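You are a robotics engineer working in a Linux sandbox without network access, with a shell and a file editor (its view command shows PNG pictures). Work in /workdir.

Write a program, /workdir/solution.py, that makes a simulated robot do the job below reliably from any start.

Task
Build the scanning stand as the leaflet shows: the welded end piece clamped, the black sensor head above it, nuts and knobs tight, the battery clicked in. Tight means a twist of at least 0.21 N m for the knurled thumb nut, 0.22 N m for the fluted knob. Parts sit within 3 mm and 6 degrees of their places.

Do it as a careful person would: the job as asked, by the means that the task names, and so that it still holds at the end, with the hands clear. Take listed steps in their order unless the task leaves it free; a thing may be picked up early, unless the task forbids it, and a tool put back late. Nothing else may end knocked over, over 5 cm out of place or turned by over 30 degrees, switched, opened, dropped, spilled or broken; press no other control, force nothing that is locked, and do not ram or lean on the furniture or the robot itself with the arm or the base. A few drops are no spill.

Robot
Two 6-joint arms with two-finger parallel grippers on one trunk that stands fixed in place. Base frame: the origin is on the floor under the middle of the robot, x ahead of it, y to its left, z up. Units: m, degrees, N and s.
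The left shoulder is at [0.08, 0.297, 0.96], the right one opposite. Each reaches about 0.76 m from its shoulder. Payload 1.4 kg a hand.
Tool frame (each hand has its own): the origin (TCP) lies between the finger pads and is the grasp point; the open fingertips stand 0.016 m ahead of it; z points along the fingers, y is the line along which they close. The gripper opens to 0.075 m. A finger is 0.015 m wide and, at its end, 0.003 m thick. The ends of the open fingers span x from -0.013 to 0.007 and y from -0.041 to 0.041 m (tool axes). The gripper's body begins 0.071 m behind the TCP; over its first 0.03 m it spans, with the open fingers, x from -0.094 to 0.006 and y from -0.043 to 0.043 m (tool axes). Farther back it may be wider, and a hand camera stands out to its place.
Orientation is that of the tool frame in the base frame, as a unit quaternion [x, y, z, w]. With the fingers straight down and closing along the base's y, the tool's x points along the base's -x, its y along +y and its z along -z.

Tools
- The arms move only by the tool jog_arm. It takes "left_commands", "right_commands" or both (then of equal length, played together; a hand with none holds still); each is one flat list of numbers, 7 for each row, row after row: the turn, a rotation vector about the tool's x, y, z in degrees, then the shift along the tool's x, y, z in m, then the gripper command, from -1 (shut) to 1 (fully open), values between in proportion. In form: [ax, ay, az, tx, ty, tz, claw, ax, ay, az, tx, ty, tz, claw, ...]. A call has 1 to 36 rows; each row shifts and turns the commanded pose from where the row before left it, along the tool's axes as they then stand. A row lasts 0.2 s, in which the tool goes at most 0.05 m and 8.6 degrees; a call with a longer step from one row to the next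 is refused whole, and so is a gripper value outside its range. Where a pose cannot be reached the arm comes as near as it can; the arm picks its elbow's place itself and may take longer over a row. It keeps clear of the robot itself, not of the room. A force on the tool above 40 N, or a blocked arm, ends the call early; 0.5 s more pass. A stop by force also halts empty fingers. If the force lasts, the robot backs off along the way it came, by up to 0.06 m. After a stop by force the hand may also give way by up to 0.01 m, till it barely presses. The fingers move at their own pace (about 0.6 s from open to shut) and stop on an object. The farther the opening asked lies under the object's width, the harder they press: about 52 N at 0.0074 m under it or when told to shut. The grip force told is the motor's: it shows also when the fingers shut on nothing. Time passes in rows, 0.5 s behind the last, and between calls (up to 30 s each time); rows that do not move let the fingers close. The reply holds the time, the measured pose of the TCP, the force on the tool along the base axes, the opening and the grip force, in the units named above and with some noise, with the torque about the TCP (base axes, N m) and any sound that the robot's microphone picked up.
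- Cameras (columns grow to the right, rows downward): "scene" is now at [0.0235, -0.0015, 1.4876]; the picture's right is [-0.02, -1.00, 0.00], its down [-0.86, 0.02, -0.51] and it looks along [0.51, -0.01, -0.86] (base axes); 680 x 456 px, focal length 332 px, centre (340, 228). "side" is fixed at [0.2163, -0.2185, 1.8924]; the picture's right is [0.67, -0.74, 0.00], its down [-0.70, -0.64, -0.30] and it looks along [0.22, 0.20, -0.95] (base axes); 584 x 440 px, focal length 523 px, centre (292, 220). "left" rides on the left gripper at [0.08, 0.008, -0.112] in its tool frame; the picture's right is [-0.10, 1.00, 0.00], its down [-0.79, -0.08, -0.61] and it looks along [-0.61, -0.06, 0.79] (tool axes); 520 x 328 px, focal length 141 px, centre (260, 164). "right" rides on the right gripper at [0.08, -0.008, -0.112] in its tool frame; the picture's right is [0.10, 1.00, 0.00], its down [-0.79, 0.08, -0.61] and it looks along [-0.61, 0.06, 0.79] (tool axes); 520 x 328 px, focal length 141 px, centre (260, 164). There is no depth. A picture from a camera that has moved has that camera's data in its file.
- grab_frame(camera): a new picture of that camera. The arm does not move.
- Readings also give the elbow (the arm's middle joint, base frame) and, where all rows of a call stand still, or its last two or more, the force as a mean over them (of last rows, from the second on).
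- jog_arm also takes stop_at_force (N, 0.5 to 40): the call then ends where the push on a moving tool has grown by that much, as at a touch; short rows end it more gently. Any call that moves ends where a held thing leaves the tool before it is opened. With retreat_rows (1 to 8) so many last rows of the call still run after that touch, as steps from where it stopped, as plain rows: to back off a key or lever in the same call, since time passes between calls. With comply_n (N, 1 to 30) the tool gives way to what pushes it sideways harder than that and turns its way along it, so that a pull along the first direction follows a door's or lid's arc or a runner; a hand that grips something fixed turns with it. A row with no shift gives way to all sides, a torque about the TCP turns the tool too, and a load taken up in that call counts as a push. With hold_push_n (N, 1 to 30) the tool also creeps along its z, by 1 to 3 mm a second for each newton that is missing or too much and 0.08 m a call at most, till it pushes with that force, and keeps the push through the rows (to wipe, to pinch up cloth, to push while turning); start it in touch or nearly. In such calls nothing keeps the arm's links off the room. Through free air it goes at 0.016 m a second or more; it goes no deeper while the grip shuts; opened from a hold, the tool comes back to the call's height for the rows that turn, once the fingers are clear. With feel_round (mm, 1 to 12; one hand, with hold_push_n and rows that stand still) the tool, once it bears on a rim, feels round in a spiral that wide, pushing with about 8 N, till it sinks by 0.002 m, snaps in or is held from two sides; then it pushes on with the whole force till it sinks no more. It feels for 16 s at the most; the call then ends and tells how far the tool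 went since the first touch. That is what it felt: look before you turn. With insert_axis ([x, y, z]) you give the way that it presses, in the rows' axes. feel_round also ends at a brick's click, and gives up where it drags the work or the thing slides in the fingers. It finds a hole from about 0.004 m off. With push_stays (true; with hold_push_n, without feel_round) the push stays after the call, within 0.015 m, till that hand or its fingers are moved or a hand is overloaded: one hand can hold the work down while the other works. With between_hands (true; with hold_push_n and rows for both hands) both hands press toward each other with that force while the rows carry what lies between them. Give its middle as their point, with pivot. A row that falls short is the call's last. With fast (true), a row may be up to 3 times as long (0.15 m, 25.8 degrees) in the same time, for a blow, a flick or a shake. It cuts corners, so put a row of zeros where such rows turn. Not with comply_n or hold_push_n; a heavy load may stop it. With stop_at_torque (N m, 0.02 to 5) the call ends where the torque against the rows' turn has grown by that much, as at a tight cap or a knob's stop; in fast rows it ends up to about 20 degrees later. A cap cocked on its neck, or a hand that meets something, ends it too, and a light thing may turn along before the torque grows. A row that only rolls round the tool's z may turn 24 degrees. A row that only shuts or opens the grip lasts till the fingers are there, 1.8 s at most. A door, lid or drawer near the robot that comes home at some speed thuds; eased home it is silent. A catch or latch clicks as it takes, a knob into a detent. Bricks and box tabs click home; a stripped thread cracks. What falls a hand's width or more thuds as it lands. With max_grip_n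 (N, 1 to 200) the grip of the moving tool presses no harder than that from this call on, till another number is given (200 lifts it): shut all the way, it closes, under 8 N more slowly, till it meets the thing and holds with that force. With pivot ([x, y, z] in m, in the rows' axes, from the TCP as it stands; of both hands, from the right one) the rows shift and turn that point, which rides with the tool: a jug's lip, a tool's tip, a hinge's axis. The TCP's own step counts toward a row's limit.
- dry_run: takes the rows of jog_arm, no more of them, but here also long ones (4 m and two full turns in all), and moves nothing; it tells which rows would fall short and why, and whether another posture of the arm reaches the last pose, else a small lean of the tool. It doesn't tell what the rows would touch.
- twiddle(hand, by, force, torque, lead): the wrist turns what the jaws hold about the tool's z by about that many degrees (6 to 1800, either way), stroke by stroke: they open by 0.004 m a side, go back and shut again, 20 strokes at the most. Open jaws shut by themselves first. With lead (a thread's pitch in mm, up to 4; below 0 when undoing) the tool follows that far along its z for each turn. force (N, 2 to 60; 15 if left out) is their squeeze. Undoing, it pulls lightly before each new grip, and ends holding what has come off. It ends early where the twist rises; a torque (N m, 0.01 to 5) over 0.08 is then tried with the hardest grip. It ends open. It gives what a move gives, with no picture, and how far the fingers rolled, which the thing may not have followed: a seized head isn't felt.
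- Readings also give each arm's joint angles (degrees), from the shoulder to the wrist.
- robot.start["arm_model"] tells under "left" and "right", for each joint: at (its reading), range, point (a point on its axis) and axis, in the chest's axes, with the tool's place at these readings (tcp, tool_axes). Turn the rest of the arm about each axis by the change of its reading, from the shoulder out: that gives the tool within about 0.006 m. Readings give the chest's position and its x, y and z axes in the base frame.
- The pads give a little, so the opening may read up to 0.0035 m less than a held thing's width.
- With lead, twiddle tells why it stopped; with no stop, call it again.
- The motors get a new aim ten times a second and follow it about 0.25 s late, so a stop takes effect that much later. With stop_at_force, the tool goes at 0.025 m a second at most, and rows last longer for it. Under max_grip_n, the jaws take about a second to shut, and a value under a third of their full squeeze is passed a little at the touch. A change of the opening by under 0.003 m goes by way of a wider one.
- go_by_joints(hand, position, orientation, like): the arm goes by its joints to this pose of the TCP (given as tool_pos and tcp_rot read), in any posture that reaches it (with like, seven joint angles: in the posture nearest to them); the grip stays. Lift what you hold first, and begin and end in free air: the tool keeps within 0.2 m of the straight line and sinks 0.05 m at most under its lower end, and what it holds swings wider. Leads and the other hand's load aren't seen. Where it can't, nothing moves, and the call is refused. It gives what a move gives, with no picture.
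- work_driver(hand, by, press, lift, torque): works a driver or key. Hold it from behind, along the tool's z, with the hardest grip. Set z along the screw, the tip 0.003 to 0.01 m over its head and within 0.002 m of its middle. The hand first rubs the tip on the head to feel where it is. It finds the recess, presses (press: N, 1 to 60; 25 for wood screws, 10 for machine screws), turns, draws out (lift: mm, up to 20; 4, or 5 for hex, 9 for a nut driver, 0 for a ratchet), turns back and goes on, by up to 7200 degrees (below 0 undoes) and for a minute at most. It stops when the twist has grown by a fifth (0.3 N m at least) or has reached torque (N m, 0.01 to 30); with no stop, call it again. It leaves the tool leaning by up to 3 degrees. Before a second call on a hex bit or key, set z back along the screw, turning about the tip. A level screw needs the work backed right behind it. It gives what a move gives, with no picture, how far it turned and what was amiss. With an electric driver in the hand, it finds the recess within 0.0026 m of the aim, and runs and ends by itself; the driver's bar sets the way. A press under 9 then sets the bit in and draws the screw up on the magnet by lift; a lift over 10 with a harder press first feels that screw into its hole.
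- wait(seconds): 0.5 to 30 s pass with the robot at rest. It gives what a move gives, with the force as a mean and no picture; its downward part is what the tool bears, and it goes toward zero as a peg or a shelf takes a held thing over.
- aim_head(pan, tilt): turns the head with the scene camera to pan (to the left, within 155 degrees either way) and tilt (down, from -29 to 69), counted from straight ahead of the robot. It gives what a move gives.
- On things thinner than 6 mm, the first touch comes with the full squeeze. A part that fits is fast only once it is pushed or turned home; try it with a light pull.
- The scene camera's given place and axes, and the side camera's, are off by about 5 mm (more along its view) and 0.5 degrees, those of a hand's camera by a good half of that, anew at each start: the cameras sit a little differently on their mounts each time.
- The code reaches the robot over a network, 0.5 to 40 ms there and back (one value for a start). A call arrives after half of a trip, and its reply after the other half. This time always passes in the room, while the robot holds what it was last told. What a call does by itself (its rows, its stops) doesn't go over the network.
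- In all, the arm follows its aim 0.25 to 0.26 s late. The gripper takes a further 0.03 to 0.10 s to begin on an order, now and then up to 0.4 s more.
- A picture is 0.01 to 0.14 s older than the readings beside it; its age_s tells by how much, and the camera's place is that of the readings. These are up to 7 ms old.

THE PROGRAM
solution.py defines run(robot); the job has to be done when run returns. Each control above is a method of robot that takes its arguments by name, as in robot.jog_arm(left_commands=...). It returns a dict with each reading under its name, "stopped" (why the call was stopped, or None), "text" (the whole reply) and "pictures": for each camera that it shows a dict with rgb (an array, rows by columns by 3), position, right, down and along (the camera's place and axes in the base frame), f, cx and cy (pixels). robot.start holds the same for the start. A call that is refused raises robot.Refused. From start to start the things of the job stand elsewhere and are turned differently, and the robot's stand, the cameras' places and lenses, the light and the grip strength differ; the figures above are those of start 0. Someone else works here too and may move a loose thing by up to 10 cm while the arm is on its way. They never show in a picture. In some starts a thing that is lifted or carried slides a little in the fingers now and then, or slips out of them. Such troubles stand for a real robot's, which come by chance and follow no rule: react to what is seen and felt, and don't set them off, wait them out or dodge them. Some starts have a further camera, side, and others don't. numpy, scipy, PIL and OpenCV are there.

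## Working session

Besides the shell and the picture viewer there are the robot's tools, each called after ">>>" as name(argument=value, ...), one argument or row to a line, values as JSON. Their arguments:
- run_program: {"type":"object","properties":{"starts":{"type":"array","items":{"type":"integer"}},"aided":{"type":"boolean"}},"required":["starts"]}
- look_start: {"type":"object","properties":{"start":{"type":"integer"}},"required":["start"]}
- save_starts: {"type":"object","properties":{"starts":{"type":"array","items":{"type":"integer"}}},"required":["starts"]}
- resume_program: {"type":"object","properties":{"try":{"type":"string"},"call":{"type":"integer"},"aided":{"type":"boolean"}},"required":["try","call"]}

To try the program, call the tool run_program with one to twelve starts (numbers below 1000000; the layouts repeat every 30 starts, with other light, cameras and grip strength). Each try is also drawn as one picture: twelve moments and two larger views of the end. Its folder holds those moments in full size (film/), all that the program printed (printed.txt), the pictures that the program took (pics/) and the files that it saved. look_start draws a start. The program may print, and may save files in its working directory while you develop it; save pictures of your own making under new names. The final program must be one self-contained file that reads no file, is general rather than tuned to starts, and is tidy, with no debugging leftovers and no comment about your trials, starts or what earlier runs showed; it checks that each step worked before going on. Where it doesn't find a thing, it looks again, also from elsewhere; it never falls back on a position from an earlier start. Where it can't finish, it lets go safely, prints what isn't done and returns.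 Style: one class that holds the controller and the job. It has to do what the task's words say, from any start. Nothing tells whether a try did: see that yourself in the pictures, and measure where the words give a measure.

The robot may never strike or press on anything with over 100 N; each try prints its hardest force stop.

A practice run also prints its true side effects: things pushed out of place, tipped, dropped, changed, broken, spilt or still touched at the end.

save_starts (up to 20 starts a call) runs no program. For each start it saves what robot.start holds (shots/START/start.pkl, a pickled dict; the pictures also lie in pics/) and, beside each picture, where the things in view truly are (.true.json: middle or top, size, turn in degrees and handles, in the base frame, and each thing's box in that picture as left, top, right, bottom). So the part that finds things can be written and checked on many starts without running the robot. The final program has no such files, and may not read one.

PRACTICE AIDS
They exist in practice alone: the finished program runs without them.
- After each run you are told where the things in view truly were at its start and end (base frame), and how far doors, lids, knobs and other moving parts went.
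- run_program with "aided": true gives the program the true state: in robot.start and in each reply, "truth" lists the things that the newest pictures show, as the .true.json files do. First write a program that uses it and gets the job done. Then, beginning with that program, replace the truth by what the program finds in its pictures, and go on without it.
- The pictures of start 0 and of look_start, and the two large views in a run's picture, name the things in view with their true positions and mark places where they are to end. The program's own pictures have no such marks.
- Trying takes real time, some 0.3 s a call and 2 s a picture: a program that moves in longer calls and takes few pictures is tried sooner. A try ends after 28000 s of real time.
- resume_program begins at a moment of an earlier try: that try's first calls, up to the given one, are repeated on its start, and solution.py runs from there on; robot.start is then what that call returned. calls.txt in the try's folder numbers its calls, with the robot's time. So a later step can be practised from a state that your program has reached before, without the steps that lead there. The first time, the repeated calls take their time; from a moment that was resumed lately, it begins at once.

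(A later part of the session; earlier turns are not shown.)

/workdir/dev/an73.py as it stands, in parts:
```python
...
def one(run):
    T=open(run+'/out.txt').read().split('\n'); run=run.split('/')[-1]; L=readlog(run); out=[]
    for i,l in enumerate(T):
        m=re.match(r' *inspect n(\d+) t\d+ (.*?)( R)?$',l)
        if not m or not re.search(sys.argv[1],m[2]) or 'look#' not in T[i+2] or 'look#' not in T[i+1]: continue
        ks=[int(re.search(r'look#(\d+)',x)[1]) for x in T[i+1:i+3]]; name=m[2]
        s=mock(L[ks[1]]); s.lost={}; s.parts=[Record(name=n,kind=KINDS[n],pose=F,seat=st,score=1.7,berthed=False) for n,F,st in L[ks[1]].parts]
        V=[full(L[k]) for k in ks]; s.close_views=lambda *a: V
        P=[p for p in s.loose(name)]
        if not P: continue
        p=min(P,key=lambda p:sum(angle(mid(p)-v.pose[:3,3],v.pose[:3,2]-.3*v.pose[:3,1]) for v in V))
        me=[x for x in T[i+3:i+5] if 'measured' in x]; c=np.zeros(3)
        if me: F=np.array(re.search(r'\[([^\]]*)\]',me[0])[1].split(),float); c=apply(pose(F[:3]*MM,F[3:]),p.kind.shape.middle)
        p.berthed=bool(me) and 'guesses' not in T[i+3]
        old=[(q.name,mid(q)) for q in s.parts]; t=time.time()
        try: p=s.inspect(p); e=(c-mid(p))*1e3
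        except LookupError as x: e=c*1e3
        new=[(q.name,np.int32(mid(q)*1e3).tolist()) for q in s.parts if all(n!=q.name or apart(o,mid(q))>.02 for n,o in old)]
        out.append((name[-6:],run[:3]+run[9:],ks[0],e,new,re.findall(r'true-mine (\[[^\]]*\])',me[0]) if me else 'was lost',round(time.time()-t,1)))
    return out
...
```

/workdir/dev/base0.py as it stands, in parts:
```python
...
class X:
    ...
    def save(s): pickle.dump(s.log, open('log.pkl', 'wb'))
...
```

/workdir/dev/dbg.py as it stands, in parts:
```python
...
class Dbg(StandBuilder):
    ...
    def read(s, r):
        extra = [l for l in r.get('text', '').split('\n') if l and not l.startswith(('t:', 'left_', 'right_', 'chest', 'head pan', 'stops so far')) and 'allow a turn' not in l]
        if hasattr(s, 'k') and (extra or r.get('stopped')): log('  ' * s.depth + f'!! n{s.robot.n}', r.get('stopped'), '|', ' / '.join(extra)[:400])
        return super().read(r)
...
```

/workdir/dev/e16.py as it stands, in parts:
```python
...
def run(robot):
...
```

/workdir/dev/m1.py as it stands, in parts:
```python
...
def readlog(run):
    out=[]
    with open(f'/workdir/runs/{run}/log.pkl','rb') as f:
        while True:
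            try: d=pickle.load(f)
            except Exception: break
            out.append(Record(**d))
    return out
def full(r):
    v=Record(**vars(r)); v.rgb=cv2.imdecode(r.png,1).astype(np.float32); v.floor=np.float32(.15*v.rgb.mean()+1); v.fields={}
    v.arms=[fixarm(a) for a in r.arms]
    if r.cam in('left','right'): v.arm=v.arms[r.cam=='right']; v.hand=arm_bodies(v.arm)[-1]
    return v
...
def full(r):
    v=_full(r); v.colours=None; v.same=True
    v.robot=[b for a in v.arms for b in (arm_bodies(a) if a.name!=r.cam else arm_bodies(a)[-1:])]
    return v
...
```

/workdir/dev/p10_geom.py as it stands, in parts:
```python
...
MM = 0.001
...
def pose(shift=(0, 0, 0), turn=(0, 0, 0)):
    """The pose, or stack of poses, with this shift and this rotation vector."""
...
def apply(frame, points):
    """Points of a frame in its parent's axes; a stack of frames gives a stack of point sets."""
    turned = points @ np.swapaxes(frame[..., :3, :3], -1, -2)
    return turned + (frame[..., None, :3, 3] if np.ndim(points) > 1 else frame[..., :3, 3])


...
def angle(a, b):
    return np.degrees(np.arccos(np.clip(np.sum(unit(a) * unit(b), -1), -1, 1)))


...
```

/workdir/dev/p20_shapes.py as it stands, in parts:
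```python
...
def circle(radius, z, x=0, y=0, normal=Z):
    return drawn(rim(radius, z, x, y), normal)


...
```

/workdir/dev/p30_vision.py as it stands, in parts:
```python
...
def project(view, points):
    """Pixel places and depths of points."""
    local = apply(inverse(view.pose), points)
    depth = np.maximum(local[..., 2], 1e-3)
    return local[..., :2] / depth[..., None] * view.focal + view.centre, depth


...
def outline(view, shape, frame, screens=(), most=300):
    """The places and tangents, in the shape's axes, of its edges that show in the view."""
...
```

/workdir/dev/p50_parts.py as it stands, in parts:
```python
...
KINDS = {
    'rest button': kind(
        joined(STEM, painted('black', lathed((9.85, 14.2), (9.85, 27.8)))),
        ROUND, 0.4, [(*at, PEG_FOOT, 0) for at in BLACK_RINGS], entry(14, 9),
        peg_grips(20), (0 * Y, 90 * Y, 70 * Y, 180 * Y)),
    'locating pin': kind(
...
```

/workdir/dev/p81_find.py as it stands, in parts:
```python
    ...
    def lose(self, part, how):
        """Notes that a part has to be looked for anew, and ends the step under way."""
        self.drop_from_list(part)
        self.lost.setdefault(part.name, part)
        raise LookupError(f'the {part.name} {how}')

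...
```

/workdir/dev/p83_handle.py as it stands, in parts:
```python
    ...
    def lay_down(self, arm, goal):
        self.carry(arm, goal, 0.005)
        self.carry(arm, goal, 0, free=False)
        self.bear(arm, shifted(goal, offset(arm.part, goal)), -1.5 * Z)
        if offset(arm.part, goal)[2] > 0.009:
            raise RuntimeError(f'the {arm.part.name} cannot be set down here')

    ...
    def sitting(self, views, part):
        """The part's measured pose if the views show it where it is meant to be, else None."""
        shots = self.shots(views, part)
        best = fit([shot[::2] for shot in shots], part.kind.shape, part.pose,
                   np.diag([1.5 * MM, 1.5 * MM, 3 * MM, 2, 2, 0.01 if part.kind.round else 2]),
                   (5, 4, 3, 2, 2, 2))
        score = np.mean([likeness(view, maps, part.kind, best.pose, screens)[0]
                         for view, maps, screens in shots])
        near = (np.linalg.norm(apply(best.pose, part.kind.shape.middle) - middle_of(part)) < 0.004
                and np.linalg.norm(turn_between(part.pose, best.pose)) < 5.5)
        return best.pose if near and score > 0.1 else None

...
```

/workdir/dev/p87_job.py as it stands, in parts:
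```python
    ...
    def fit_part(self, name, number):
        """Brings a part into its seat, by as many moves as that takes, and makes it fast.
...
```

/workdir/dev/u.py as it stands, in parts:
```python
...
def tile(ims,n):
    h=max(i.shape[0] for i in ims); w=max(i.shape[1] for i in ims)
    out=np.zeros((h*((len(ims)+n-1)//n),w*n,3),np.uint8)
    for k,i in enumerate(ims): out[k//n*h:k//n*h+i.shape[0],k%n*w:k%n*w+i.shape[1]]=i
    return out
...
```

>>> run_program(
  starts=[200,201,202,203,204,205,206,207,208,209],
  aided=true,
)

```text
start 200: the program ran to its end; ended at 2825 s after 1516 calls; force stops 0; side effects: ss battery on the floor; picture: runs/048_start200/film.png
truly, at the start (base frame, m): rest button middle [0.368, 0.04, 0.75], turned -90.0 degrees; rest button middle [0.623, 0.104, 0.754], turned -168.0 degrees; rest button middle [0.672, 0.268, 0.754], turned -94.0 degrees; locating pin middle [0.477, 0.336, 0.761], turned 138.0 degrees; locating pin middle [0.272, -0.106, 0.761], turned -2.0 degrees; reference target middle [0.567, 0.136, 0.768], turned 97.0 degrees; reference target middle [0.568, 0.335, 0.768], turned 156.0 degrees; welded end piece middle [0.371, -0.369, 0.761], turned -9.0 degrees; strap clamp middle [0.506, 0.189, 0.746], turned 75.0 degrees; strap clamp middle [0.517, 0.275, 0.754], turned -90.0 degrees; square post middle [0.595, 0.25, 0.83], turned -90.0 degrees; square post middle [0.595, 0.186, 0.83], turned -90.0 degrees; sensor bridge middle [0.325, -0.1, 0.762], turned -90.0 degrees; black sensor head middle [0.433, -0.564, 0.78], turned 75.0 degrees; knurled thumb nut middle [0.459, 0.161, 0.748], turned 176.0 degrees; knurled thumb nut middle [0.634, -0.014, 0.748], turned 146.0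 degrees
truly, at the end (base frame, m): rest button middle [0.368, 0.04, 0.75], turned -90.0 degrees; rest button middle [0.652, 0.054, 0.754], turned -113.0 degrees; rest button middle [0.672, 0.268, 0.754], turned -94.0 degrees; locating pin middle [0.477, 0.336, 0.761], turned 138.0 degrees; locating pin middle [0.272, -0.106, 0.761], turned -2.0 degrees; reference target middle [0.544, -0.2, 0.776], turned 82.0 degrees; reference target middle [0.42, 0.0, 0.776], turned 99.0 degrees; welded end piece middle [0.371, -0.369, 0.761], turned -9.0 degrees; strap clamp middle [0.506, 0.189, 0.746], turned 75.0 degrees; strap clamp middle [0.517, 0.275, 0.754], turned -90.0 degrees; square post middle [0.482, 0.047, 0.848], turned 89.0 degrees; square post middle [0.482, -0.248, 0.849], turned -91.0 degrees; sensor bridge middle [0.482, -0.1, 0.922], turned 90.0 degrees; black sensor head middle [0.483, -0.1, 0.94], turned -91.0 degrees; knurled thumb nut middle [0.459, 0.161, 0.748], turned 176.0 degrees; knurled thumb nut middle [0.634, -0.014, 0.748], turned 146.0 degrees
Mishap: the reference target slipped out of the fingers.
Mishap: the reference target slipped out of the fingers.
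Mishap: the square post slipped out of the fingers.
Mishap: the square post slipped out of the fingers.
Mishap: the left arm finds no free way.
Mishap: the square post cannot be set down here.
Mishap: the sensor bridge slipped out of the fingers.
Mishap: the fluted knob slipped out of the fingers.
Mishap: the battery slipped out of the fingers.
Mishap: a battery is nowhere to be seen.
Mishap: a battery is nowhere to be seen.
Mishap: a battery is nowhere to be seen.

start 201: the program ran to its end; ended at 951 s after 711 calls; force stops 0; side effects: none; picture: runs/048_start201/film.png
truly, at the start (base frame, m): rest button middle [0.533, 0.158, 0.754], turned -102.0 degrees; rest button middle [0.7, 0.144, 0.754], turned -54.0 degrees; rest button middle [0.441, 0.152, 0.749], turned -117.0 degrees; locating pin middle [0.575, 0.225, 0.761], turned -138.0 degrees; locating pin middle [0.416, -0.15, 0.761], turned 82.0 degrees; reference target middle [0.663, 0.075, 0.768], turned -143.0 degrees; reference target middle [0.456, 0.409, 0.768], turned -64.0 degrees; welded end piece middle [0.378, -0.479, 0.761], turned -79.0 degrees; strap clamp middle [0.39, 0.395, 0.746], turned 57.0 degrees; strap clamp middle [0.619, 0.156, 0.746], turned -104.0 degrees; square post middle [0.645, 0.3, 0.83], turned -90.0 degrees; square post middle [0.645, 0.236, 0.83], turned -90.0 degrees; sensor bridge middle [0.346, -0.117, 0.762], turned -85.0 degrees; black sensor head middle [0.496, -0.294, 0.78], turned 138.0 degrees; knurled thumb nut middle [0.331, 0.225, 0.748], turned -61.0 degrees; knurled thumb nut middle [0.665, -0.002, 0.748], turned -17.0 degrees
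truly, at the end (base frame, m): rest button middle [0.533, 0.158, 0.754], turned -102.0 degrees; rest button middle [0.7, 0.144, 0.754], turned -54.0 degrees; rest button middle [0.439, 0.153, 0.75], turned -169.0 degrees; locating pin middle [0.575, 0.225, 0.761], turned -138.0 degrees; locating pin middle [0.416, -0.15, 0.761], turned 82.0 degrees; reference target middle [0.594, -0.15, 0.776], turned 177.0 degrees; reference target middle [0.47, 0.05, 0.776], turned -98.0 degrees; welded end piece middle [0.378, -0.479, 0.761], turned -79.0 degrees; strap clamp middle [0.39, 0.395, 0.746], turned 57.0 degrees; strap clamp middle [0.619, 0.156, 0.746], turned -104.0 degrees; square post middle [0.645, 0.3, 0.83], turned -90.0 degrees; square post middle [0.543, -0.593, 0.749], turned 1.0 degrees; sensor bridge middle [0.346, -0.117, 0.762], turned -85.0 degrees; black sensor head middle [0.496, -0.294, 0.78], turned 138.0 degrees; knurled thumb nut middle [0.331, 0.225, 0.748], turned -61.0 degrees; knurled thumb nut middle [0.665, -0.002, 0.748], turned -17.0 degrees
Mishap: the square post does not go into its seat.
Mishap: the square post is not where it was.
Mishap: the square post does not go into its seat.

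start 202: the program ran to its end; ended at 2541 s after 1590 calls; force stops 0; side effects: none; picture: runs/048_start202/film.png
truly, at the start (base frame, m): rest button middle [0.335, 0.363, 0.754], turned 42.0 degrees; rest button middle [0.568, 0.22, 0.754], turned -21.0 degrees; rest button middle [0.434, 0.437, 0.754], turned -69.0 degrees; locating pin middle [0.666, 0.415, 0.761], turned -145.0 degrees; locating pin middle [0.486, 0.255, 0.761], turned -97.0 degrees; reference target middle [0.356, 0.2, 0.768], turned 94.0 degrees; reference target middle [0.471, 0.491, 0.768], turned 119.0 degrees; welded end piece middle [0.379, -0.266, 0.761], turned -90.0 degrees; strap clamp middle [0.513, 0.375, 0.754], turned -90.0 degrees; strap clamp middle [0.584, 0.376, 0.754], turned -75.0 degrees; square post middle [0.645, 0.35, 0.83], turned -90.0 degrees; square post middle [0.645, 0.286, 0.83], turned -90.0 degrees; sensor bridge middle [0.376, 0.0, 0.762], turned -90.0 degrees; black sensor head middle [0.508, -0.275, 0.78], turned -80.0 degrees; knurled thumb nut middle [0.345, 0.445, 0.748], turned -14.0 degrees; knurled thumb nut middle [0.654, 0.008, 0.748], turned 3.0 degrees
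truly, at the end (base frame, m): rest button middle [0.335, 0.363, 0.754], turned 42.0 degrees; rest button middle [0.574, 0.287, 0.754], turned 6.0 degrees; rest button middle [0.434, 0.437, 0.754], turned -69.0 degrees; locating pin middle [0.666, 0.415, 0.761], turned -145.0 degrees; locating pin middle [0.486, 0.255, 0.761], turned -97.0 degrees; reference target middle [0.594, -0.1, 0.776], turned 55.0 degrees; reference target middle [0.47, 0.1, 0.776], turned -180.0 degrees; welded end piece middle [0.379, -0.266, 0.761], turned -90.0 degrees; strap clamp middle [0.513, 0.375, 0.754], turned -90.0 degrees; strap clamp middle [0.584, 0.376, 0.754], turned -75.0 degrees; square post middle [0.532, 0.147, 0.848], turned 180.0 degrees; square post middle [0.532, -0.148, 0.848], turned 179.0 degrees; sensor bridge middle [0.532, 0.0, 0.922], turned -90.0 degrees; black sensor head middle [0.531, 0.0, 0.94], turned 89.0 degrees; knurled thumb nut middle [0.345, 0.445, 0.748], turned -14.0 degrees; knurled thumb nut middle [0.654, 0.008, 0.748], turned 3.0 degrees
Mishap: the reference target slipped out of the fingers.
Mishap: the square post slipped out of the fingers.
Mishap: the square post slipped out of the fingers.
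Mishap: the square post does not go into its seat.
Mishap: the sensor bridge slipped out of the fingers.
Mishap: the fluted knob slipped out of the fingers.
Mishap: the fluted knob does not go into its seat.
Mishap: the battery slipped out of the fingers.

start 203: the program ran to its end; ended at 2243 s after 1188 calls; force stops 0; side effects: none; picture: runs/048_start203/film.png
truly, at the start (base frame, m): rest button middle [0.627, 0.506, 0.754], turned -111.0 degrees; rest button middle [0.673, 0.447, 0.754], turned 74.0 degrees; rest button middle [0.747, 0.321, 0.754], turned 25.0 degrees; locating pin middle [0.478, 0.261, 0.748], turned 4.0 degrees; locating pin middle [0.301, 0.327, 0.761], turned -104.0 degrees; reference target middle [0.529, 0.333, 0.768], turned 143.0 degrees; reference target middle [0.463, 0.359, 0.768], turned -150.0 degrees; welded end piece middle [0.346, -0.183, 0.761], turned 171.0 degrees; strap clamp middle [0.423, 0.272, 0.746], turned -122.0 degrees; strap clamp middle [0.543, 0.391, 0.746], turned 54.0 degrees; square post middle [0.595, 0.4, 0.83], turned -90.0 degrees; square post middle [0.595, 0.336, 0.83], turned -90.0 degrees; sensor bridge middle [0.326, 0.05, 0.762], turned -90.0 degrees; black sensor head middle [0.529, -0.311, 0.78], turned 18.0 degrees; knurled thumb nut middle [0.274, 0.489, 0.748], turned 68.0 degrees; knurled thumb nut middle [0.363, 0.518, 0.748], turned 125.0 degrees
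truly, at the end (base frame, m): rest button middle [0.627, 0.506, 0.754], turned -111.0 degrees; rest button middle [0.673, 0.447, 0.754], turned 74.0 degrees; rest button middle [0.747, 0.321, 0.754], turned 25.0 degrees; locating pin middle [0.478, 0.261, 0.748], turned 4.0 degrees; locating pin middle [0.301, 0.327, 0.761], turned -104.0 degrees; reference target middle [0.544, -0.05, 0.776], turned 116.0 degrees; reference target middle [0.42, 0.15, 0.776], turned 43.0 degrees; welded end piece middle [0.346, -0.183, 0.761], turned 171.0 degrees; strap clamp middle [0.425, 0.269, 0.746], turned -124.0 degrees; strap clamp middle [0.547, 0.401, 0.746], turned 82.0 degrees; square post middle [0.482, 0.198, 0.848], turned -91.0 degrees; square post middle [0.482, -0.098, 0.848], turned -91.0 degrees; sensor bridge middle [0.482, 0.05, 0.922], turned 90.0 degrees; black sensor head middle [0.482, 0.049, 0.94], turned 90.0 degrees; knurled thumb nut middle [0.274, 0.489, 0.748], turned 68.0 degrees; knurled thumb nut middle [0.363, 0.518, 0.748], turned 125.0 degrees
Mishap: the reference target slipped out of the fingers.
Mishap: the square post slipped out of the fingers.
Mishap: a square post is nowhere to be seen.
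Mishap: the square post slipped out of the fingers.
Mishap: the fluted knob slipped out of the fingers.
Mishap: the fluted knob slipped out of the fingers.

start 204: the program ran to its end; ended at 2017 s after 1019 calls; force stops 0; side effects: ss knob0 on the floor; picture: runs/048_start204/film.png
truly, at the start (base frame, m): rest button middle [0.525, 0.501, 0.754], turned -119.0 degrees; rest button middle [0.762, 0.227, 0.754], turned 98.0 degrees; rest button middle [0.519, 0.292, 0.754], turned -66.0 degrees; locating pin middle [0.665, 0.392, 0.761], turned 15.0 degrees; locating pin middle [0.66, 0.264, 0.761], turned 142.0 degrees; reference target middle [0.482, 0.205, 0.75], turned -140.0 degrees; reference target middle [0.39, 0.451, 0.768], turned 12.0 degrees; welded end piece middle [0.45, -0.493, 0.761], turned 86.0 degrees; strap clamp middle [0.462, 0.248, 0.746], turned -122.0 degrees; strap clamp middle [0.532, 0.199, 0.746], turned 59.0 degrees; square post middle [0.595, 0.35, 0.83], turned -90.0 degrees; square post middle [0.595, 0.286, 0.83], turned -90.0 degrees; sensor bridge middle [0.326, 0.0, 0.762], turned -90.0 degrees; black sensor head middle [0.427, -0.231, 0.78], turned 152.0 degrees; knurled thumb nut middle [0.284, 0.457, 0.748], turned -68.0 degrees; knurled thumb nut middle [0.604, 0.404, 0.748], turned 48.0 degrees
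truly, at the end (base frame, m): rest button middle [0.525, 0.501, 0.754], turned -119.0 degrees; rest button middle [0.762, 0.227, 0.754], turned 98.0 degrees; rest button middle [0.519, 0.292, 0.754], turned -66.0 degrees; locating pin middle [0.665, 0.392, 0.761], turned 15.0 degrees; locating pin middle [0.66, 0.264, 0.761], turned 142.0 degrees; reference target middle [0.544, -0.1, 0.776], turned 80.0 degrees; reference target middle [0.42, 0.1, 0.776], turned -17.0 degrees; welded end piece middle [0.367, -0.444, 0.761], turned 87.0 degrees; strap clamp middle [0.473, 0.469, 0.746], turned -177.0 degrees; strap clamp middle [0.532, 0.199, 0.746], turned 59.0 degrees; square post middle [0.482, 0.148, 0.848], turned 0.0 degrees; square post middle [0.482, -0.148, 0.848], turned 179.0 degrees; sensor bridge middle [0.482, -0.001, 0.922], turned -90.0 degrees; black sensor head middle [0.427, -0.231, 0.78], turned 152.0 degrees; knurled thumb nut middle [0.284, 0.457, 0.748], turned -68.0 degrees; knurled thumb nut middle [0.604, 0.404, 0.748], turned 48.0 degrees
Mishap: the strap clamp slipped out of the fingers.
Mishap: the reference target slipped out of the fingers.
Mishap: the square post slipped out of the fingers.
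Mishap: the square post slipped out of the fingers.
Mishap: the left arm finds no free way.
Mishap: the fluted knob slipped out of the fingers.
Mishap: the fluted knob slipped out of the fingers.
Mishap: a fluted knob is nowhere to be seen.

start 205: the program ran to its end; ended at 613 s after 260 calls; force stops 0; side effects: none; picture: runs/048_start205/film.png
truly, at the start (base frame, m): rest button middle [0.477, 0.34, 0.754], turned -97.0 degrees; rest button middle [0.678, 0.139, 0.754], turned 153.0 degrees; rest button middle [0.386, 0.365, 0.754], turned 29.0 degrees; locating pin middle [0.306, 0.322, 0.761], turned -25.0 degrees; locating pin middle [0.518, 0.163, 0.761], turned 23.0 degrees; reference target middle [0.468, 0.168, 0.768], turned 2.0 degrees; reference target middle [0.422, 0.287, 0.768], turned -90.0 degrees; welded end piece middle [0.372, -0.507, 0.761], turned 111.0 degrees; strap clamp middle [0.304, 0.234, 0.746], turned 85.0 degrees; strap clamp middle [0.517, 0.275, 0.754], turned -90.0 degrees; square post middle [0.595, 0.25, 0.83], turned -90.0 degrees; square post middle [0.595, 0.186, 0.83], turned -90.0 degrees; sensor bridge middle [0.326, -0.1, 0.762], turned -90.0 degrees; black sensor head middle [0.449, -0.348, 0.78], turned -140.0 degrees; knurled thumb nut middle [0.258, -0.121, 0.748], turned -123.0 degrees; knurled thumb nut middle [0.552, 0.341, 0.748], turned 66.0 degrees
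truly, at the end (base frame, m): rest button middle [0.477, 0.34, 0.754], turned -97.0 degrees; rest button middle [0.678, 0.139, 0.754], turned 153.0 degrees; rest button middle [0.386, 0.365, 0.754], turned 29.0 degrees; locating pin middle [0.306, 0.322, 0.761], turned -25.0 degrees; locating pin middle [0.518, 0.163, 0.761], turned 23.0 degrees; reference target middle [0.544, -0.2, 0.776], turned -28.0 degrees; reference target middle [0.42, 0.0, 0.776], turned -122.0 degrees; welded end piece middle [0.372, -0.507, 0.761], turned 111.0 degrees; strap clamp middle [0.304, 0.234, 0.746], turned 85.0 degrees; strap clamp middle [0.517, 0.275, 0.754], turned -90.0 degrees; square post middle [0.595, 0.25, 0.83], turned -90.0 degrees; square post middle [0.631, 0.071, 0.751], turned -98.0 degrees; sensor bridge middle [0.326, -0.1, 0.762], turned -90.0 degrees; black sensor head middle [0.449, -0.348, 0.78], turned -140.0 degrees; knurled thumb nut middle [0.258, -0.121, 0.748], turned -123.0 degrees; knurled thumb nut middle [0.552, 0.341, 0.748], turned 66.0 degrees
Mishap: the reference target slipped out of the fingers.
Mishap: the square post slipped out of the fingers.
Mishap: no hand can get at the square post.
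Mishap: no hand can get at the square post.
Mishap: no hand can get at the square post.
Mishap: no hand can get at the square post.

start 206: the program ran to its end; ended at 3468 s after 2097 calls; force stops 0; side effects: none; picture: runs/048_start206/film.png
truly, at the start (base frame, m): rest button middle [0.722, 0.294, 0.754], turned -79.0 degrees; rest button middle [0.57, 0.107, 0.754], turned -165.0 degrees; rest button middle [0.519, 0.118, 0.754], turned 114.0 degrees; locating pin middle [0.43, 0.281, 0.761], turned -103.0 degrees; locating pin middle [0.54, 0.206, 0.761], turned -38.0 degrees; reference target middle [0.571, 0.309, 0.768], turned -16.0 degrees; reference target middle [0.741, 0.218, 0.768], turned 51.0 degrees; welded end piece middle [0.406, -0.473, 0.761], turned -8.0 degrees; strap clamp middle [0.463, 0.275, 0.754], turned -90.0 degrees; strap clamp middle [0.517, 0.275, 0.754], turned -90.0 degrees; square post middle [0.595, 0.25, 0.83], turned -90.0 degrees; square post middle [0.595, 0.186, 0.83], turned -90.0 degrees; sensor bridge middle [0.284, -0.043, 0.758], turned -90.0 degrees; black sensor head middle [0.81, -0.379, 0.78], turned 135.0 degrees; knurled thumb nut middle [0.487, 0.373, 0.748], turned 160.0 degrees; knurled thumb nut middle [0.558, 0.372, 0.748], turned -64.0 degrees
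truly, at the end (base frame, m): rest button middle [0.722, 0.294, 0.754], turned -79.0 degrees; rest button middle [0.459, 0.118, 0.754], turned -164.0 degrees; rest button middle [0.519, 0.118, 0.754], turned 114.0 degrees; locating pin middle [0.43, 0.281, 0.761], turned -103.0 degrees; locating pin middle [0.55, 0.198, 0.748], turned -34.0 degrees; reference target middle [0.42, 0.0, 0.776], turned -142.0 degrees; reference target middle [0.544, -0.2, 0.776], turned 115.0 degrees; welded end piece middle [0.406, -0.473, 0.761], turned -8.0 degrees; strap clamp middle [0.463, 0.275, 0.754], turned -90.0 degrees; strap clamp middle [0.517, 0.275, 0.754], turned -90.0 degrees; square post middle [0.482, -0.248, 0.848], turned -91.0 degrees; square post middle [0.482, 0.048, 0.848], turned 179.0 degrees; sensor bridge middle [0.482, -0.101, 0.922], turned 90.0 degrees; black sensor head middle [0.482, -0.1, 0.94], turned -90.0 degrees; knurled thumb nut middle [0.487, 0.373, 0.748], turned 160.0 degrees; knurled thumb nut middle [0.558, 0.372, 0.748], turned -64.0 degrees
Mishap: the reference target slipped out of the fingers.
Mishap: the reference target slipped out of the fingers.
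Mishap: the square post slipped out of the fingers.
Mishap: the left arm finds no free way.
Mishap: the square post does not go into its seat.
Mishap: the square post slipped out of the fingers.
Mishap: the square post cannot be set down here.
Mishap: the square post has been moved.
Mishap: the fluted knob slipped out of the fingers.
Mishap: the fluted knob is not between the fingers.
Mishap: the right arm finds no free way.
Mishap: the fluted knob slipped out of the fingers.
Mishap: the battery slipped out of the fingers.
Mishap: the battery does not go into its seat.
Mishap: the battery does not go into its seat.

start 207: the program ran to its end; ended at 2680 s after 1313 calls; force stops 0; side effects: none; picture: runs/048_start207/film.png
truly, at the start (base frame, m): rest button middle [0.278, 0.286, 0.754], turned 157.0 degrees; rest button middle [0.417, 0.125, 0.754], turned 110.0 degrees; rest button middle [0.473, 0.154, 0.754], turned 45.0 degrees; locating pin middle [0.533, 0.169, 0.761], turned 30.0 degrees; locating pin middle [0.517, 0.401, 0.761], turned -160.0 degrees; reference target middle [0.692, 0.243, 0.768], turned 52.0 degrees; reference target middle [0.625, 0.012, 0.768], turned 120.0 degrees; welded end piece middle [0.362, -0.37, 0.761], turned 108.0 degrees; strap clamp middle [0.334, 0.395, 0.746], turned -68.0 degrees; strap clamp middle [0.591, 0.109, 0.746], turned -94.0 degrees; square post middle [0.595, 0.25, 0.83], turned -90.0 degrees; square post middle [0.595, 0.186, 0.83], turned -90.0 degrees; sensor bridge middle [0.326, -0.1, 0.762], turned -90.0 degrees; black sensor head middle [0.509, -0.361, 0.78], turned 34.0 degrees; knurled thumb nut middle [0.45, 0.384, 0.748], turned 70.0 degrees; knurled thumb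 nut middle [0.759, 0.152, 0.748], turned 4.0 degrees
truly, at the end (base frame, m): rest button middle [0.278, 0.286, 0.754], turned 157.0 degrees; rest button middle [0.417, 0.125, 0.754], turned 110.0 degrees; rest button middle [0.491, 0.121, 0.754], turned 69.0 degrees; locating pin middle [0.397, 0.354, 0.748], turned -150.0 degrees; locating pin middle [0.517, 0.401, 0.761], turned -160.0 degrees; reference target middle [0.42, 0.0, 0.776], turned 6.0 degrees; reference target middle [0.544, -0.2, 0.776], turned 61.0 degrees; welded end piece middle [0.362, -0.37, 0.761], turned 108.0 degrees; strap clamp middle [0.334, 0.395, 0.746], turned -68.0 degrees; strap clamp middle [0.591, 0.109, 0.746], turned -94.0 degrees; square post middle [0.482, 0.048, 0.848], turned -91.0 degrees; square post middle [0.482, -0.248, 0.848], turned -91.0 degrees; sensor bridge middle [0.482, -0.101, 0.922], turned 90.0 degrees; black sensor head middle [0.482, -0.101, 0.94], turned -90.0 degrees; knurled thumb nut middle [0.45, 0.384, 0.748], turned 70.0 degrees; knurled thumb nut middle [0.759, 0.152, 0.748], turned 4.0 degrees
Mishap: the reference target slipped out of the fingers.
Mishap: the reference target slipped out of the fingers.
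Mishap: the square post slipped out of the fingers.
Mishap: the left arm finds no free way.
Mishap: a square post is nowhere to be seen.
Mishap: the square post slipped out of the fingers.
Mishap: the left arm finds no free way.
Mishap: the left arm finds no free way.
Mishap: the square post is not where it was.
Mishap: the black sensor head slipped out of the fingers.
Mishap: the battery is not where it was.
Mishap: the battery slipped out of the fingers.
Mishap: no hand can get at the battery.
Mishap: no hand can get at the battery.
Mishap: no hand can get at the battery.

start 208: the program ran to its end; ended at 1774 s after 978 calls; force stops 0; side effects: none; picture: runs/048_start208/film.png
truly, at the start (base frame, m): rest button middle [0.475, 0.233, 0.754], turned -54.0 degrees; rest button middle [0.587, 0.419, 0.754], turned 77.0 degrees; rest button middle [0.57, 0.212, 0.754], turned -57.0 degrees; locating pin middle [0.28, 0.293, 0.761], turned -24.0 degrees; locating pin middle [0.3, 0.513, 0.761], turned -46.0 degrees; reference target middle [0.641, 0.206, 0.768], turned 71.0 degrees; reference target middle [0.349, 0.485, 0.768], turned 86.0 degrees; welded end piece middle [0.702, -0.312, 0.761], turned 72.0 degrees; strap clamp middle [0.42, 0.339, 0.755], turned -55.0 degrees; strap clamp middle [0.529, 0.329, 0.746], turned 72.0 degrees; square post middle [0.595, 0.35, 0.83], turned -90.0 degrees; square post middle [0.595, 0.286, 0.83], turned -90.0 degrees; sensor bridge middle [0.326, 0.0, 0.762], turned -90.0 degrees; black sensor head middle [0.45, -0.369, 0.78], turned 151.0 degrees; knurled thumb nut middle [0.426, 0.215, 0.748], turned -8.0 degrees; knurled thumb nut middle [0.639, 0.132, 0.748], turned -25.0 degrees
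truly, at the end (base frame, m): rest button middle [0.389, 0.448, 0.754], turned 6.0 degrees; rest button middle [0.587, 0.419, 0.754], turned 77.0 degrees; rest button middle [0.57, 0.212, 0.754], turned -57.0 degrees; locating pin middle [0.28, 0.293, 0.761], turned -24.0 degrees; locating pin middle [0.3, 0.513, 0.761], turned -46.0 degrees; reference target middle [0.544, -0.1, 0.776], turned 22.0 degrees; reference target middle [0.42, 0.1, 0.776], turned -90.0 degrees; welded end piece middle [0.702, -0.312, 0.761], turned 72.0 degrees; strap clamp middle [0.42, 0.339, 0.755], turned -55.0 degrees; strap clamp middle [0.529, 0.329, 0.746], turned 72.0 degrees; square post middle [0.482, 0.148, 0.848], turned -92.0 degrees; square post middle [0.482, -0.148, 0.848], turned 179.0 degrees; sensor bridge middle [0.482, 0.0, 0.914], turned -90.0 degrees; black sensor head middle [0.482, 0.0, 0.94], turned -90.0 degrees; knurled thumb nut middle [0.467, 0.451, 0.748], turned -11.0 degrees; knurled thumb nut middle [0.639, 0.132, 0.748], turned -25.0 degrees
Mishap: the reference target slipped out of the fingers.
Mishap: the reference target slipped out of the fingers.
Mishap: the square post slipped out of the fingers.
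Mishap: the left arm finds no free way.
Mishap: the square post slipped out of the fingers.
Mishap: the left arm finds no free way.
Mishap: the sensor bridge slipped out of the fingers.
Mishap: the fluted knob slipped out of the fingers.
Mishap: no hand can get at the fluted knob.

start 209: the program ran to its end; ended at 1431 s after 951 calls; force stops 0; side effects: none; picture: runs/048_start209/film.png
truly, at the start (base frame, m): rest button middle [0.457, 0.481, 0.754], turned -101.0 degrees; rest button middle [0.308, 0.402, 0.754], turned -104.0 degrees; rest button middle [0.568, 0.224, 0.754], turned -37.0 degrees; locating pin middle [0.368, 0.428, 0.761], turned 86.0 degrees; locating pin middle [0.264, 0.273, 0.761], turned -48.0 degrees; reference target middle [0.333, 0.484, 0.768], turned -135.0 degrees; reference target middle [0.719, 0.419, 0.768], turned 74.0 degrees; welded end piece middle [0.337, -0.289, 0.761], turned 90.0 degrees; strap clamp middle [0.463, 0.375, 0.754], turned -90.0 degrees; strap clamp middle [0.517, 0.375, 0.754], turned -90.0 degrees; square post middle [0.595, 0.35, 0.83], turned -90.0 degrees; square post middle [0.595, 0.286, 0.83], turned -90.0 degrees; sensor bridge middle [0.326, 0.0, 0.762], turned -90.0 degrees; black sensor head middle [0.703, -0.308, 0.78], turned -147.0 degrees; knurled thumb nut middle [0.469, 0.232, 0.748], turned -158.0 degrees; knurled thumb nut middle [0.638, 0.081, 0.748], turned 9.0 degrees
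truly, at the end (base frame, m): rest button middle [0.457, 0.481, 0.754], turned -101.0 degrees; rest button middle [0.308, 0.402, 0.754], turned -104.0 degrees; rest button middle [0.61, 0.184, 0.754], turned 149.0 degrees; locating pin middle [0.368, 0.428, 0.761], turned 86.0 degrees; locating pin middle [0.264, 0.273, 0.761], turned -48.0 degrees; reference target middle [0.42, 0.1, 0.776], turned -1.0 degrees; reference target middle [0.544, -0.1, 0.776], turned -60.0 degrees; welded end piece middle [0.337, -0.289, 0.761], turned 90.0 degrees; strap clamp middle [0.463, 0.375, 0.754], turned -90.0 degrees; strap clamp middle [0.517, 0.375, 0.754], turned -90.0 degrees; square post middle [0.486, 0.152, 0.848], turned 0.0 degrees; square post middle [0.482, -0.148, 0.848], turned 0.0 degrees; sensor bridge middle [0.323, -0.004, 0.762], turned -90.0 degrees; black sensor head middle [0.703, -0.308, 0.78], turned -147.0 degrees; knurled thumb nut middle [0.469, 0.232, 0.748], turned -158.0 degrees; knurled thumb nut middle [0.638, 0.081, 0.748], turned 9.0 degrees
Mishap: the reference target slipped out of the fingers.
Mishap: the square post slipped out of the fingers.
Mishap: the square post slipped out of the fingers.
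Mishap: the square post slipped out of the fingers.
Mishap: the left arm finds no free way.
Mishap: the sensor bridge does not go into its seat.
Mishap: the sensor bridge does not go into its seat.
Mishap: the sensor bridge does not go into its seat.
```

```bash
cd /workdir; cp clean_042.py solution.py; cd runs; for r in 03[0-9]_* 04[0-27]_*; do grep -h "slipped" $r/printed.txt 2>/dev/null | grep Mishap | sed "s/Mishap: the //;s/ slipped.*//;s/^/${r#*_} /"; done | sort -u | cut -d' ' -f2- | sort | uniq -c | tr '\n' ';'; echo; for s in 200 201 202 203 204 205 206 207 208 209; do echo -n "$s: "; grep "^STEP" 048_start$s/out.txt | sed 's/STEP //;s/reference //;s/square //;s/sensor //;s/fluted //;s/black //;s/ drop/*/;s/  */ /g;s/ ok//' | tr '\n' ';'; echo; done
```

```text
      1 black sensor head;      5 knurled thumb nut;      1 locating pin;      4 rest button;      2 square post;      5 strap clamp;      3 welded end piece;
200: target 0* 136;target 1* 149;post 0* 413;post 1* 338;bridge 0* 132;knob 0* 336;knob 1 373;head 0 71;battery 0* FAILED 759;
201: target 0 80;target 1 51;post 0* FAILED 695;
202: target 0* 209;target 1 51;post 0* 135;post 1* 504;bridge 0* 130;knob 0* 649;knob 1 400;head 0 111;battery 0* 160;
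203: target 0 52;target 1* 205;post 0* 604;post 1* 232;bridge 0 74;knob 0* 466;knob 1* 378;head 0 64;battery 0 51;
204: target 0* 234;target 1* 115;post 0* 247;post 1* 135;bridge 0 112;knob 0* 369;knob 1* FAILED 683;
205: target 0 69;target 1* 117;post 0* FAILED 309;
206: target 0* 279;target 1* 123;post 0* 643;post 1* 509;bridge 0 110;knob 0* 540;knob 1* 421;head 0 127;battery 0* FAILED 600;
207: target 0* 135;target 1* 205;post 0* 607;post 1* 463;bridge 0 75;knob 0 265;knob 1 341;head 0* 185;battery 0* FAILED 281;
208: target 0* 121;target 1* 344;post 0* 126;post 1* 135;bridge 0* 119;knob 0 278;knob 1* 398;head 0 83;battery 0 53;
209: target 0* 211;target 1 48;post 0* 195;post 1* 198;bridge 0 FAILED 600;
```

```bash
cd /workdir/runs; for s in 201 209 206; do echo == $s; awk '/^fit_part.*post/{p=1} /^fit_part.*bridge/{p=0} p' 048_start$s/out.txt | grep "DROP\|RAISED\|measured square\| pick n\|STEP\| drag n\|sitting" | sed 's/  */ /g;s/ q\[.*//;s/square post//;s/measured/m/;s/true-mine/tm/;s/\.[0-9]\([] ]\)/\1/g;s/LookupError//;s/RuntimeError//' | uniq -c | cut -c6-120; done
```

```text
== 201
 1  m  [113 285 2 0 0 -0] 1 tm [-0 0 1] yaw -90.0
 1  pick n166 t274  left grip[ -0 0 99 0 144 0] -> [ 0 148 22 0 0 0] seat None c0.0
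 1 DROP  0.94 [ 0 148 150]
 1  RAISED insert ('the  does not go into its seat') 
 1  RAISED put_down ('the  cannot be set down here') 
 1  RAISED insert ('the  does not go into its seat') 
 3  RAISED inspect ('the  is not where it was') 
 1  m  [ -45 189 15 122 10 -118] 2 tm [-0 -1 -3] yaw 12.0
 1  pick n559 t758  right grip[ 9 0 100 -0 -135 -0] -> [ 0 -148 22 0 -0 -90] seat 0 c0.0
 1  RAISED insert ('the  does not go into its seat') 
 1 STEP  0 drop FAILED 695
== 209
 1  m  [113 285 4 -0 -0 179] 2 tm [-0 0 -0] yaw -90.0
 1  pick n237 t455  left grip[ -0 0 134 0 117 0] -> [ -0 -148 22 0 -0 -90] seat 0 c0.0
 1  RAISED pick ('the  slipped out of the fingers') 
 1  m  [113 286 3 0 -0 -0] 1 tm [-0 0 -0] yaw -90.0
 1  m  [ 113 285 4 0 0 -180] 2 tm [-0 0 -1] yaw -90.0
 1  pick n268 t514  left grip[ -0 0 134 0 117 0] -> [ -0 -148 22 0 -0 -90] seat 0 c0.0
 1 DROP  0.64 [ 85 -13 191]
 1  RAISED fit_part ('the  slipped out of the fingers') 
 1  m  [ 50 -31 29 -118 13 118] 2 tm [-0 -1 0] yaw 75.0
 1  m  [ 50 -31 29 -117 13 118] 2 tm [-0 -1 0] yaw 75.0
 1  pick n303 t593  right grip[ 12 0 97 -0 -117 -0] -> [ 0 -148 22 -0 0 -90] seat 0 c0.0
 1  sitting  True [ 0 -2 -0 -1 0 0] tm [-0 -0 -0] yaw 0.0
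 1 STEP  0 drop ok 195
 1  m  [112 350 3 0 -0 178] 1 tm [ 0 -0 -0] yaw -90.0
 1  pick n342 t652  left grip[ -0 0 99 0 153 0] -> [ -0 148 22 0 0 0] seat 1 c0.0
 1 DROP  0 [ 73 349 180]
 1  RAISED fit_part ('the  slipped out of the fingers') 
 1  RAISED park ('the left arm finds no free way') 
 1  m  [-19 329 7 50 76 -53] 2 tm [-1 -4 6] yaw -158.0
 1  m  [ 35 185 24 -90 60 80] 2 tm [ 8 -19 1] yaw -158.0
 1  pick n384 t728  left grip[ 12 0 97 -0 -117 -0] -> [ -0 148 22 -0 -0 90] seat 1 c0.0
 1  sitting  True [0 0 0 0 0 1] tm [1 1 0] yaw 0.0
 1 STEP  1 drop ok 198
== 206
 1  m  [113 285 4 0 -0 -0] 2 tm [ 0 0 -0] yaw -90.0
 1  pick n278 t538  left grip[ -0 0 99 0 153 0] -> [ -0 148 22 0 0 0] seat None c0.0
 1 DROP  0 [ -2 146 154]
 1  RAISED fit_part ('the  slipped out of the fingers') 
 1  RAISED park ('the left arm finds no free way') 
 1  m  [ 20 146 50 -0 105 -0] 2 tm [ 1 0 -0] yaw -90.0
 1  m  [ 22 144 48 -2 104 -0] 2 tm [0 1 0] yaw -90.0
 1  pick n326 t664 rest button left grip[ -5 0 33 0 153 0] -> [-21 219 0 0 -0 15] seat None c0.2
 1  m  [ 21 146 50 -1 105 -0] 2 tm [ 1 0 -0] yaw -90.0
 1  drag n355 t734  left grip[-11 -15 130 -9 28 -80] -> [ 14 218 50 -1 105 -0] seat 0 c-1.7
 1  m  [ 165 209 9 123 6 -124] 2 tm [20 2 -0] yaw -84.0
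 1  pick n371 t804  left grip[ 12 0 97 -0 -117 -0] -> [ -0 148 22 -0 -0 90] seat None c0.0
 1  RAISED insert ('the  does not go into its seat') 
 1  m  [113 347 2 0 -0 -0] 1 tm [-0 2 0] yaw -90.0
 1  pick n575 t1035  left grip[ -0 0 99 0 153 0] -> [ -0 148 22 0 0 0] seat None c0.0
 1  m  [ -0 148 22 0 -0 -0] 1 tm [ 0 -0 -0] yaw -90.0
 1  pick n637 t1114  right grip[ -0 0 99 0 144 0] -> [ 0 -148 22 0 0 0] seat 0 c0.0
 1  sitting  True [-1 -0 -0 -0 0 -0] tm [-0 0 -0] yaw -90.0
 1 STEP  0 drop ok 643
 1  m  [-156 453 9 -69 68 69] 2 tm [ 0 -0 -0] yaw 0.0
 1  pick n682 t1175  left grip[-11 0 97 0 126 0] -> [ -0 148 22 0 0 0] seat 1 c0.0
 1 DROP  0.91 [ -5 146 162]
 1  RAISED fit_part ('the  slipped out of the fingers') 
 1  m  [ 33 146 45 -140 -2 -109] 2 tm [ 2 -0 -0] yaw -87.0
 1  m  [ 35 146 44 -140 -3 -110] 2 tm [-0 0 0] yaw -87.0
 1  drag n719 t1249  left grip[ 10 17 72 -46 5 102] -> [ 28 209 44 -140 -3 -110] seat 0 c-1.7
 1  m  [ 182 176 9 -126 3 127] 2 tm [21 -1 -0] yaw -92.0
 1  pick n736 t1315  left grip[-10 0 73 159 -0 82] -> [-78 470 -0 -0 0 -45] seat None c1.8
 1  RAISED fetch ('the  cannot be set down here') 
 1  RAISED insert ('the  does not go into its seat') 
 1  m  [-192 522 9 3 89 2] 2 tm [ 0 -0 -0] yaw -90.0
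 1  pick n935 t1573  left grip[-13 0 92 0 105 0] -> [ -0 148 22 0 0 0] seat 1 c0.0
 1  RAISED pick ('the  has been moved') 
 1  m  [-135 543 7 2 89 1] 2 tm [-0 -0 0] yaw -90.0
 1  m  [-136 543 8 -1 89 -1] 2 tm [ 0 -1 -0] yaw -90.0
 1  pick n960 t1627  left grip[-14 0 89 0 90 0] -> [ 0 148 22 -0 -0 -90] seat 1 c0.0
 1  sitting  True [ 0 1 0 0 0 -0] tm [ 0 0 -0] yaw 180.0
 1 STEP  1 drop ok 509
```

```bash
cd /workdir/runs; cat > ../dev/sum.sh <<'E'
# sum.sh RUN FROM UPTO: short log between two fit_part steps
awk "/^fit_part.*$2/{p=1} /^fit_part.*$3/{p=0} p" /workdir/runs/$1/out.txt | awk '/look#/{k=$1} {print $0, (/measured/?k:"")}' | grep "DROP\|RAISED\|measured \| pick n\|STEP\| drag n\|sitting" | sed 's/ q\[.*//;s/square post\|strap \|knurled thumb \|locating \|rest \|welded end \|fluted //;s/measured/m/;s/true-mine/tm/;s/\.[0-9]\([] ]\)/\1/g;s/LookupError//;s/RuntimeError//;s/look//;s/-0\([] ]\)/0\1/g;s/  */ /g;s/\[ /[/g' | uniq -c | sed 's/^ *1 *//' | cut -c1-110
E
sh ../dev/sum.sh 048_start206 battery zzz; sh ../dev/sum.sh 048_start207 battery zzz | head -12;  sh ../dev/sum.sh 048_start205 post zzz | head -9; sh ../dev/sum.sh 048_start208 bridge knob
```

```text
m battery [78 -252 0 2 0 154] 2 #302
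pick n1574 t2878 battery right grip[0 -3 25 -112 112 26] -> [1 0 234 0 0 -90] seat 0 c0.0
DROP battery 0.68 [-1 -60 278] 
RAISED fit_part ('the battery slipped out of the fingers') 
m battery [-16 -119 182 0 -2 21] 2 #308
m battery [-15 -119 183 0 -2 22] 2 #310
pick n1607 t2938 battery right grip[0 -3 25 -112 112 26] -> [1 0 234 0 0 -90] seat 0 c0.0
RAISED insert ('the battery does not go into its seat') 
m battery [-111 -228 0 2 0 67] 2 #333
pick n1866 t3219 battery right grip[0 -3 25 -112 112 26] -> [1 0 234 0 0 -90] seat 0 c0.0
RAISED insert ('the battery does not go into its seat') 
STEP battery 0 drop FAILED 600 
      2  RAISED inspect ('the battery is not where it was') 
m battery [190 -52 0 -1 0 51] 3 #284
m battery [190 -52 0 -1 -1 51] 3 #286
pick n1257 t2492 battery right grip[-4 0 24 0 135 0] -> [0 -1 234 0 0 89] seat 0 c0.0
DROP battery 0.67 [62 -54 322] 
RAISED fit_part ('the battery slipped out of the fingers') 
m battery [20 -123 43 -83 30 -4] 2 #292
m battery [20 -124 43 -84 30 -5] 2 #294
RAISED rake ('no hand can get at the battery') 
m battery [20 -124 43 -84 29 -4] 2 #296
RAISED rake ('no hand can get at the battery') 
m battery [20 -124 43 -83 27 -3] 2 #298
m [113 286 4 0 0 1] 2 tm [0 0 -1] yaw -90 #47
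pick n179 t324 left grip[0 0 99 0 153 0] -> [0 148 22 0 0 0] seat None c0.0
DROP 0.68 [19 164 176] 
RAISED fit_part ('the slipped out of the fingers') 
m [63 183 9 4 88 -8] 2 tm [0 0 0] yaw -98 #54
m [63 183 9 4 88 -8] 2 tm [0 0 0] yaw -98 #57
RAISED rake ('no hand can get at the ') 
m [63 183 9 4 89 -8] 2 tm [0 0 0] yaw -98 #60
RAISED rake ('no hand can get at the ') 
m sensor bridge [-155 0 13 0 0 90] 2 tm [0 0 0] yaw -90 #110
pick n460 t853 sensor bridge left grip[-3 0 6 0 144 0] -> [0 0 174 0 0 -90] seat 0 c0.0
DROP sensor bridge 0.56 [-77 0 200] 
RAISED fit_part ('the sensor bridge slipped out of the fingers') 
m sensor bridge [-145 -6 13 0 0 94] 2 tm [0 0 -7] yaw -85 #116
m sensor bridge [-146 -8 15 0 1 94] 2 tm [1 1 -9] yaw -85 #118
pick n493 t910 sensor bridge left grip[-3 0 6 0 144 0] -> [0 0 174 0 0 -90] seat 0 c0.0
sitting sensor bridge True [0 0 0 0 0 0] tm [0 0 -8] yaw -90 
STEP sensor bridge 0 drop ok 119 
```

```bash
cd /workdir/dev; export PYTHONPATH=.:$PYTHONPATH OMP_NUM_THREADS=1; cat > multi.py <<'E'
# multi.py RUN:NAME:k[:half[:x,y,z]] ...: crops from several runs
exec(open('m1.py').read())
ims=[]; LL={}
for a in sys.argv[1:]:
    a=a.split(':'); run=glob.glob('/workdir/runs/'+a[0].replace('_','_start'))[0].split('/')[-1]; L=LL.setdefault(run,None) or readlog(run); LL={run:L}
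    name=[k for k in KINDS if a[1] in k][0]; k=int(a[2]); h=int((a+[50])[3]); v=full(L[k]); sh=KINDS[name].shape; F=[F for n,F,_ in L[k].parts if n==name]
    at=np.array(a[4].split(','),float)*MM if len(a)>4 else min((apply(f,sh.middle) for f in F),key=lambda m:angle(m-v.pose[:3,3],v.pose[:3,2]-.3*v.pose[:3,1]))
    c=project(v,at)[0].clip(0,700); z=120/h
    im=cv2.resize(cv2.getRectSubPix(v.rgb,(2*h,2*h),tuple(map(float,c))),None,fx=z,fy=z,interpolation=cv2.INTER_CUBIC).clip(0,255).astype(np.uint8)
    for f in F:
        for p in project(v,apply(f,outline(v,sh,f,[],40)[0].reshape(-1,3)))[0]: cv2.circle(im,tuple(np.int32(((p-c).clip(-999,999))*z+120).tolist()),1,(0,255,0),-1)
    cv2.putText(im,run[9:]+'#%d'%k,(3,14),0,.5,(255,0,0)); ims.append(im)
u.save('a',u.tile(ims,min(len(ims),5)))
E
rm -f ../v/*; python3 multi.py 048_206:battery:310:35 048_206:battery:315:45 048_206:battery:316:45 048_207:battery:294:60 048_205:post:57:110 048_208:bridge:117:130 048_208:bridge:118:130 048_208:bridge:110:130 048_206:battery:302:35 048_206:battery:314:45; n=$(grep -n "look#314" ../runs/048_start206/out.txt | cut -d: -f1); sed -n "$n,$((n+60))p" ../runs/048_start206/out.txt | grep -v "look#" | sed 's/  */ /g' | awk '/^ b /{c++; if(c%4)next} {print}' | cut -c1-100
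```

```text
 hold found 0.59/197 amt [ 0.0 0.3 0.6 0.2 -0.8] > [ 1.4 0.4 20.5 -0.1 0.5 -0.1] 1.0
 insert n1619 t2953 right [ 1.2 -0.4 234.5 0.0 0.0 -90.2]
 enter n1619 t2953 right [ 1.2 -0.4 234.5 0.0 0.0 -90.2]
 hook n1619 t2953 right [ 1.2 -0.4 240.5 0.0 0.0 -90.2]
 hold found 0.57/197 amt [-0.0 -0.2 0.2 0.1 -0.3] > [-3.5 1.6 9.4 3.3 4.1 -0.1] 0.9
 b [ 1.3 -0.8 -2.5] > [-1.8 -2.4 8.3 3.1 3.0 -0.4] -2.9
 hook -> False
 hold found 0.56/197 amt [ 0.0 0.2 0.2 -0.1 -0.2] > [ 4.7 -5.6 7.9 0.6 0.5 -0.1] 1.3
 enter n1632 t2965 right [ 3.3 -0.0 234.5 0.0 0.0 -90.2]
 hook n1632 t2965 right [ 3.3 -0.0 240.5 0.0 0.0 -90.2]
 hold found 0.57/197 amt [-0.1 0.2 0.1 -0.2 -0.1] > [ 3.6 2.4 10.2 3.4 -3.8 -0.1] 0.8
 b [-0.4 -0.4 -2.5] > [ 4.7 5.1 8.3 3.7 -4.0 0.2] 1.0
 b [-1.9 -1.7 -2.5] > [ 3.8 2.1 8.1 3.5 -3.7 -0.1] 3.9
 b [-1.7 -4.2 -2.5] > [-2.0 -1.8 2.7 3.0 -3.7 0.5] 3.6
 hook -> True
 sink n1646 t2978 right [ 3.3 -0.0 234.5 0.0 0.0 -90.2]
 b [ 1.4 0.2 -3.5] > [-0.9 -0.0 1.1 0.7 -0.3 0.8] 0.0
 b [-0.5 3.0 -3.5] > [-0.3 1.9 1.0 0.9 0.0 -0.6] -0.1
 b [ 2.9 -0.7 -3.5] > [ 1.4 -0.2 1.3 -0.1 -0.6 -0.7] -3.7
 hold found 0.71/161 amt [-0.0 0.0 0.0 0.4 -0.1] > [ 0.6 0.5 1.4 0.0 -0.1 -0.4] -0.9
 snap n1660 t2993 right [ 3.3 -0.0 234.5 0.0 0.0 -90.2]
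 b [ -0.6 0.8 -11.9] > [-2.5 1.7 -0.6 0.5 0.3 -0.2] 8.7
 b [ -0.6 0.4 -19.1] > [-6.1 1.9 -3.3 0.3 1.8 0.1] 14.5
 hold found 0.65/158 amt [-0.3 0.5 -0.3 1.9 0.4] > [ 1.3 1.3 -0.0 0.4 3.9 0.1] 1.3
 snap n1673 t3006 right [ 3.3 -0.0 234.5 0.0 0.0 -90.2]
```

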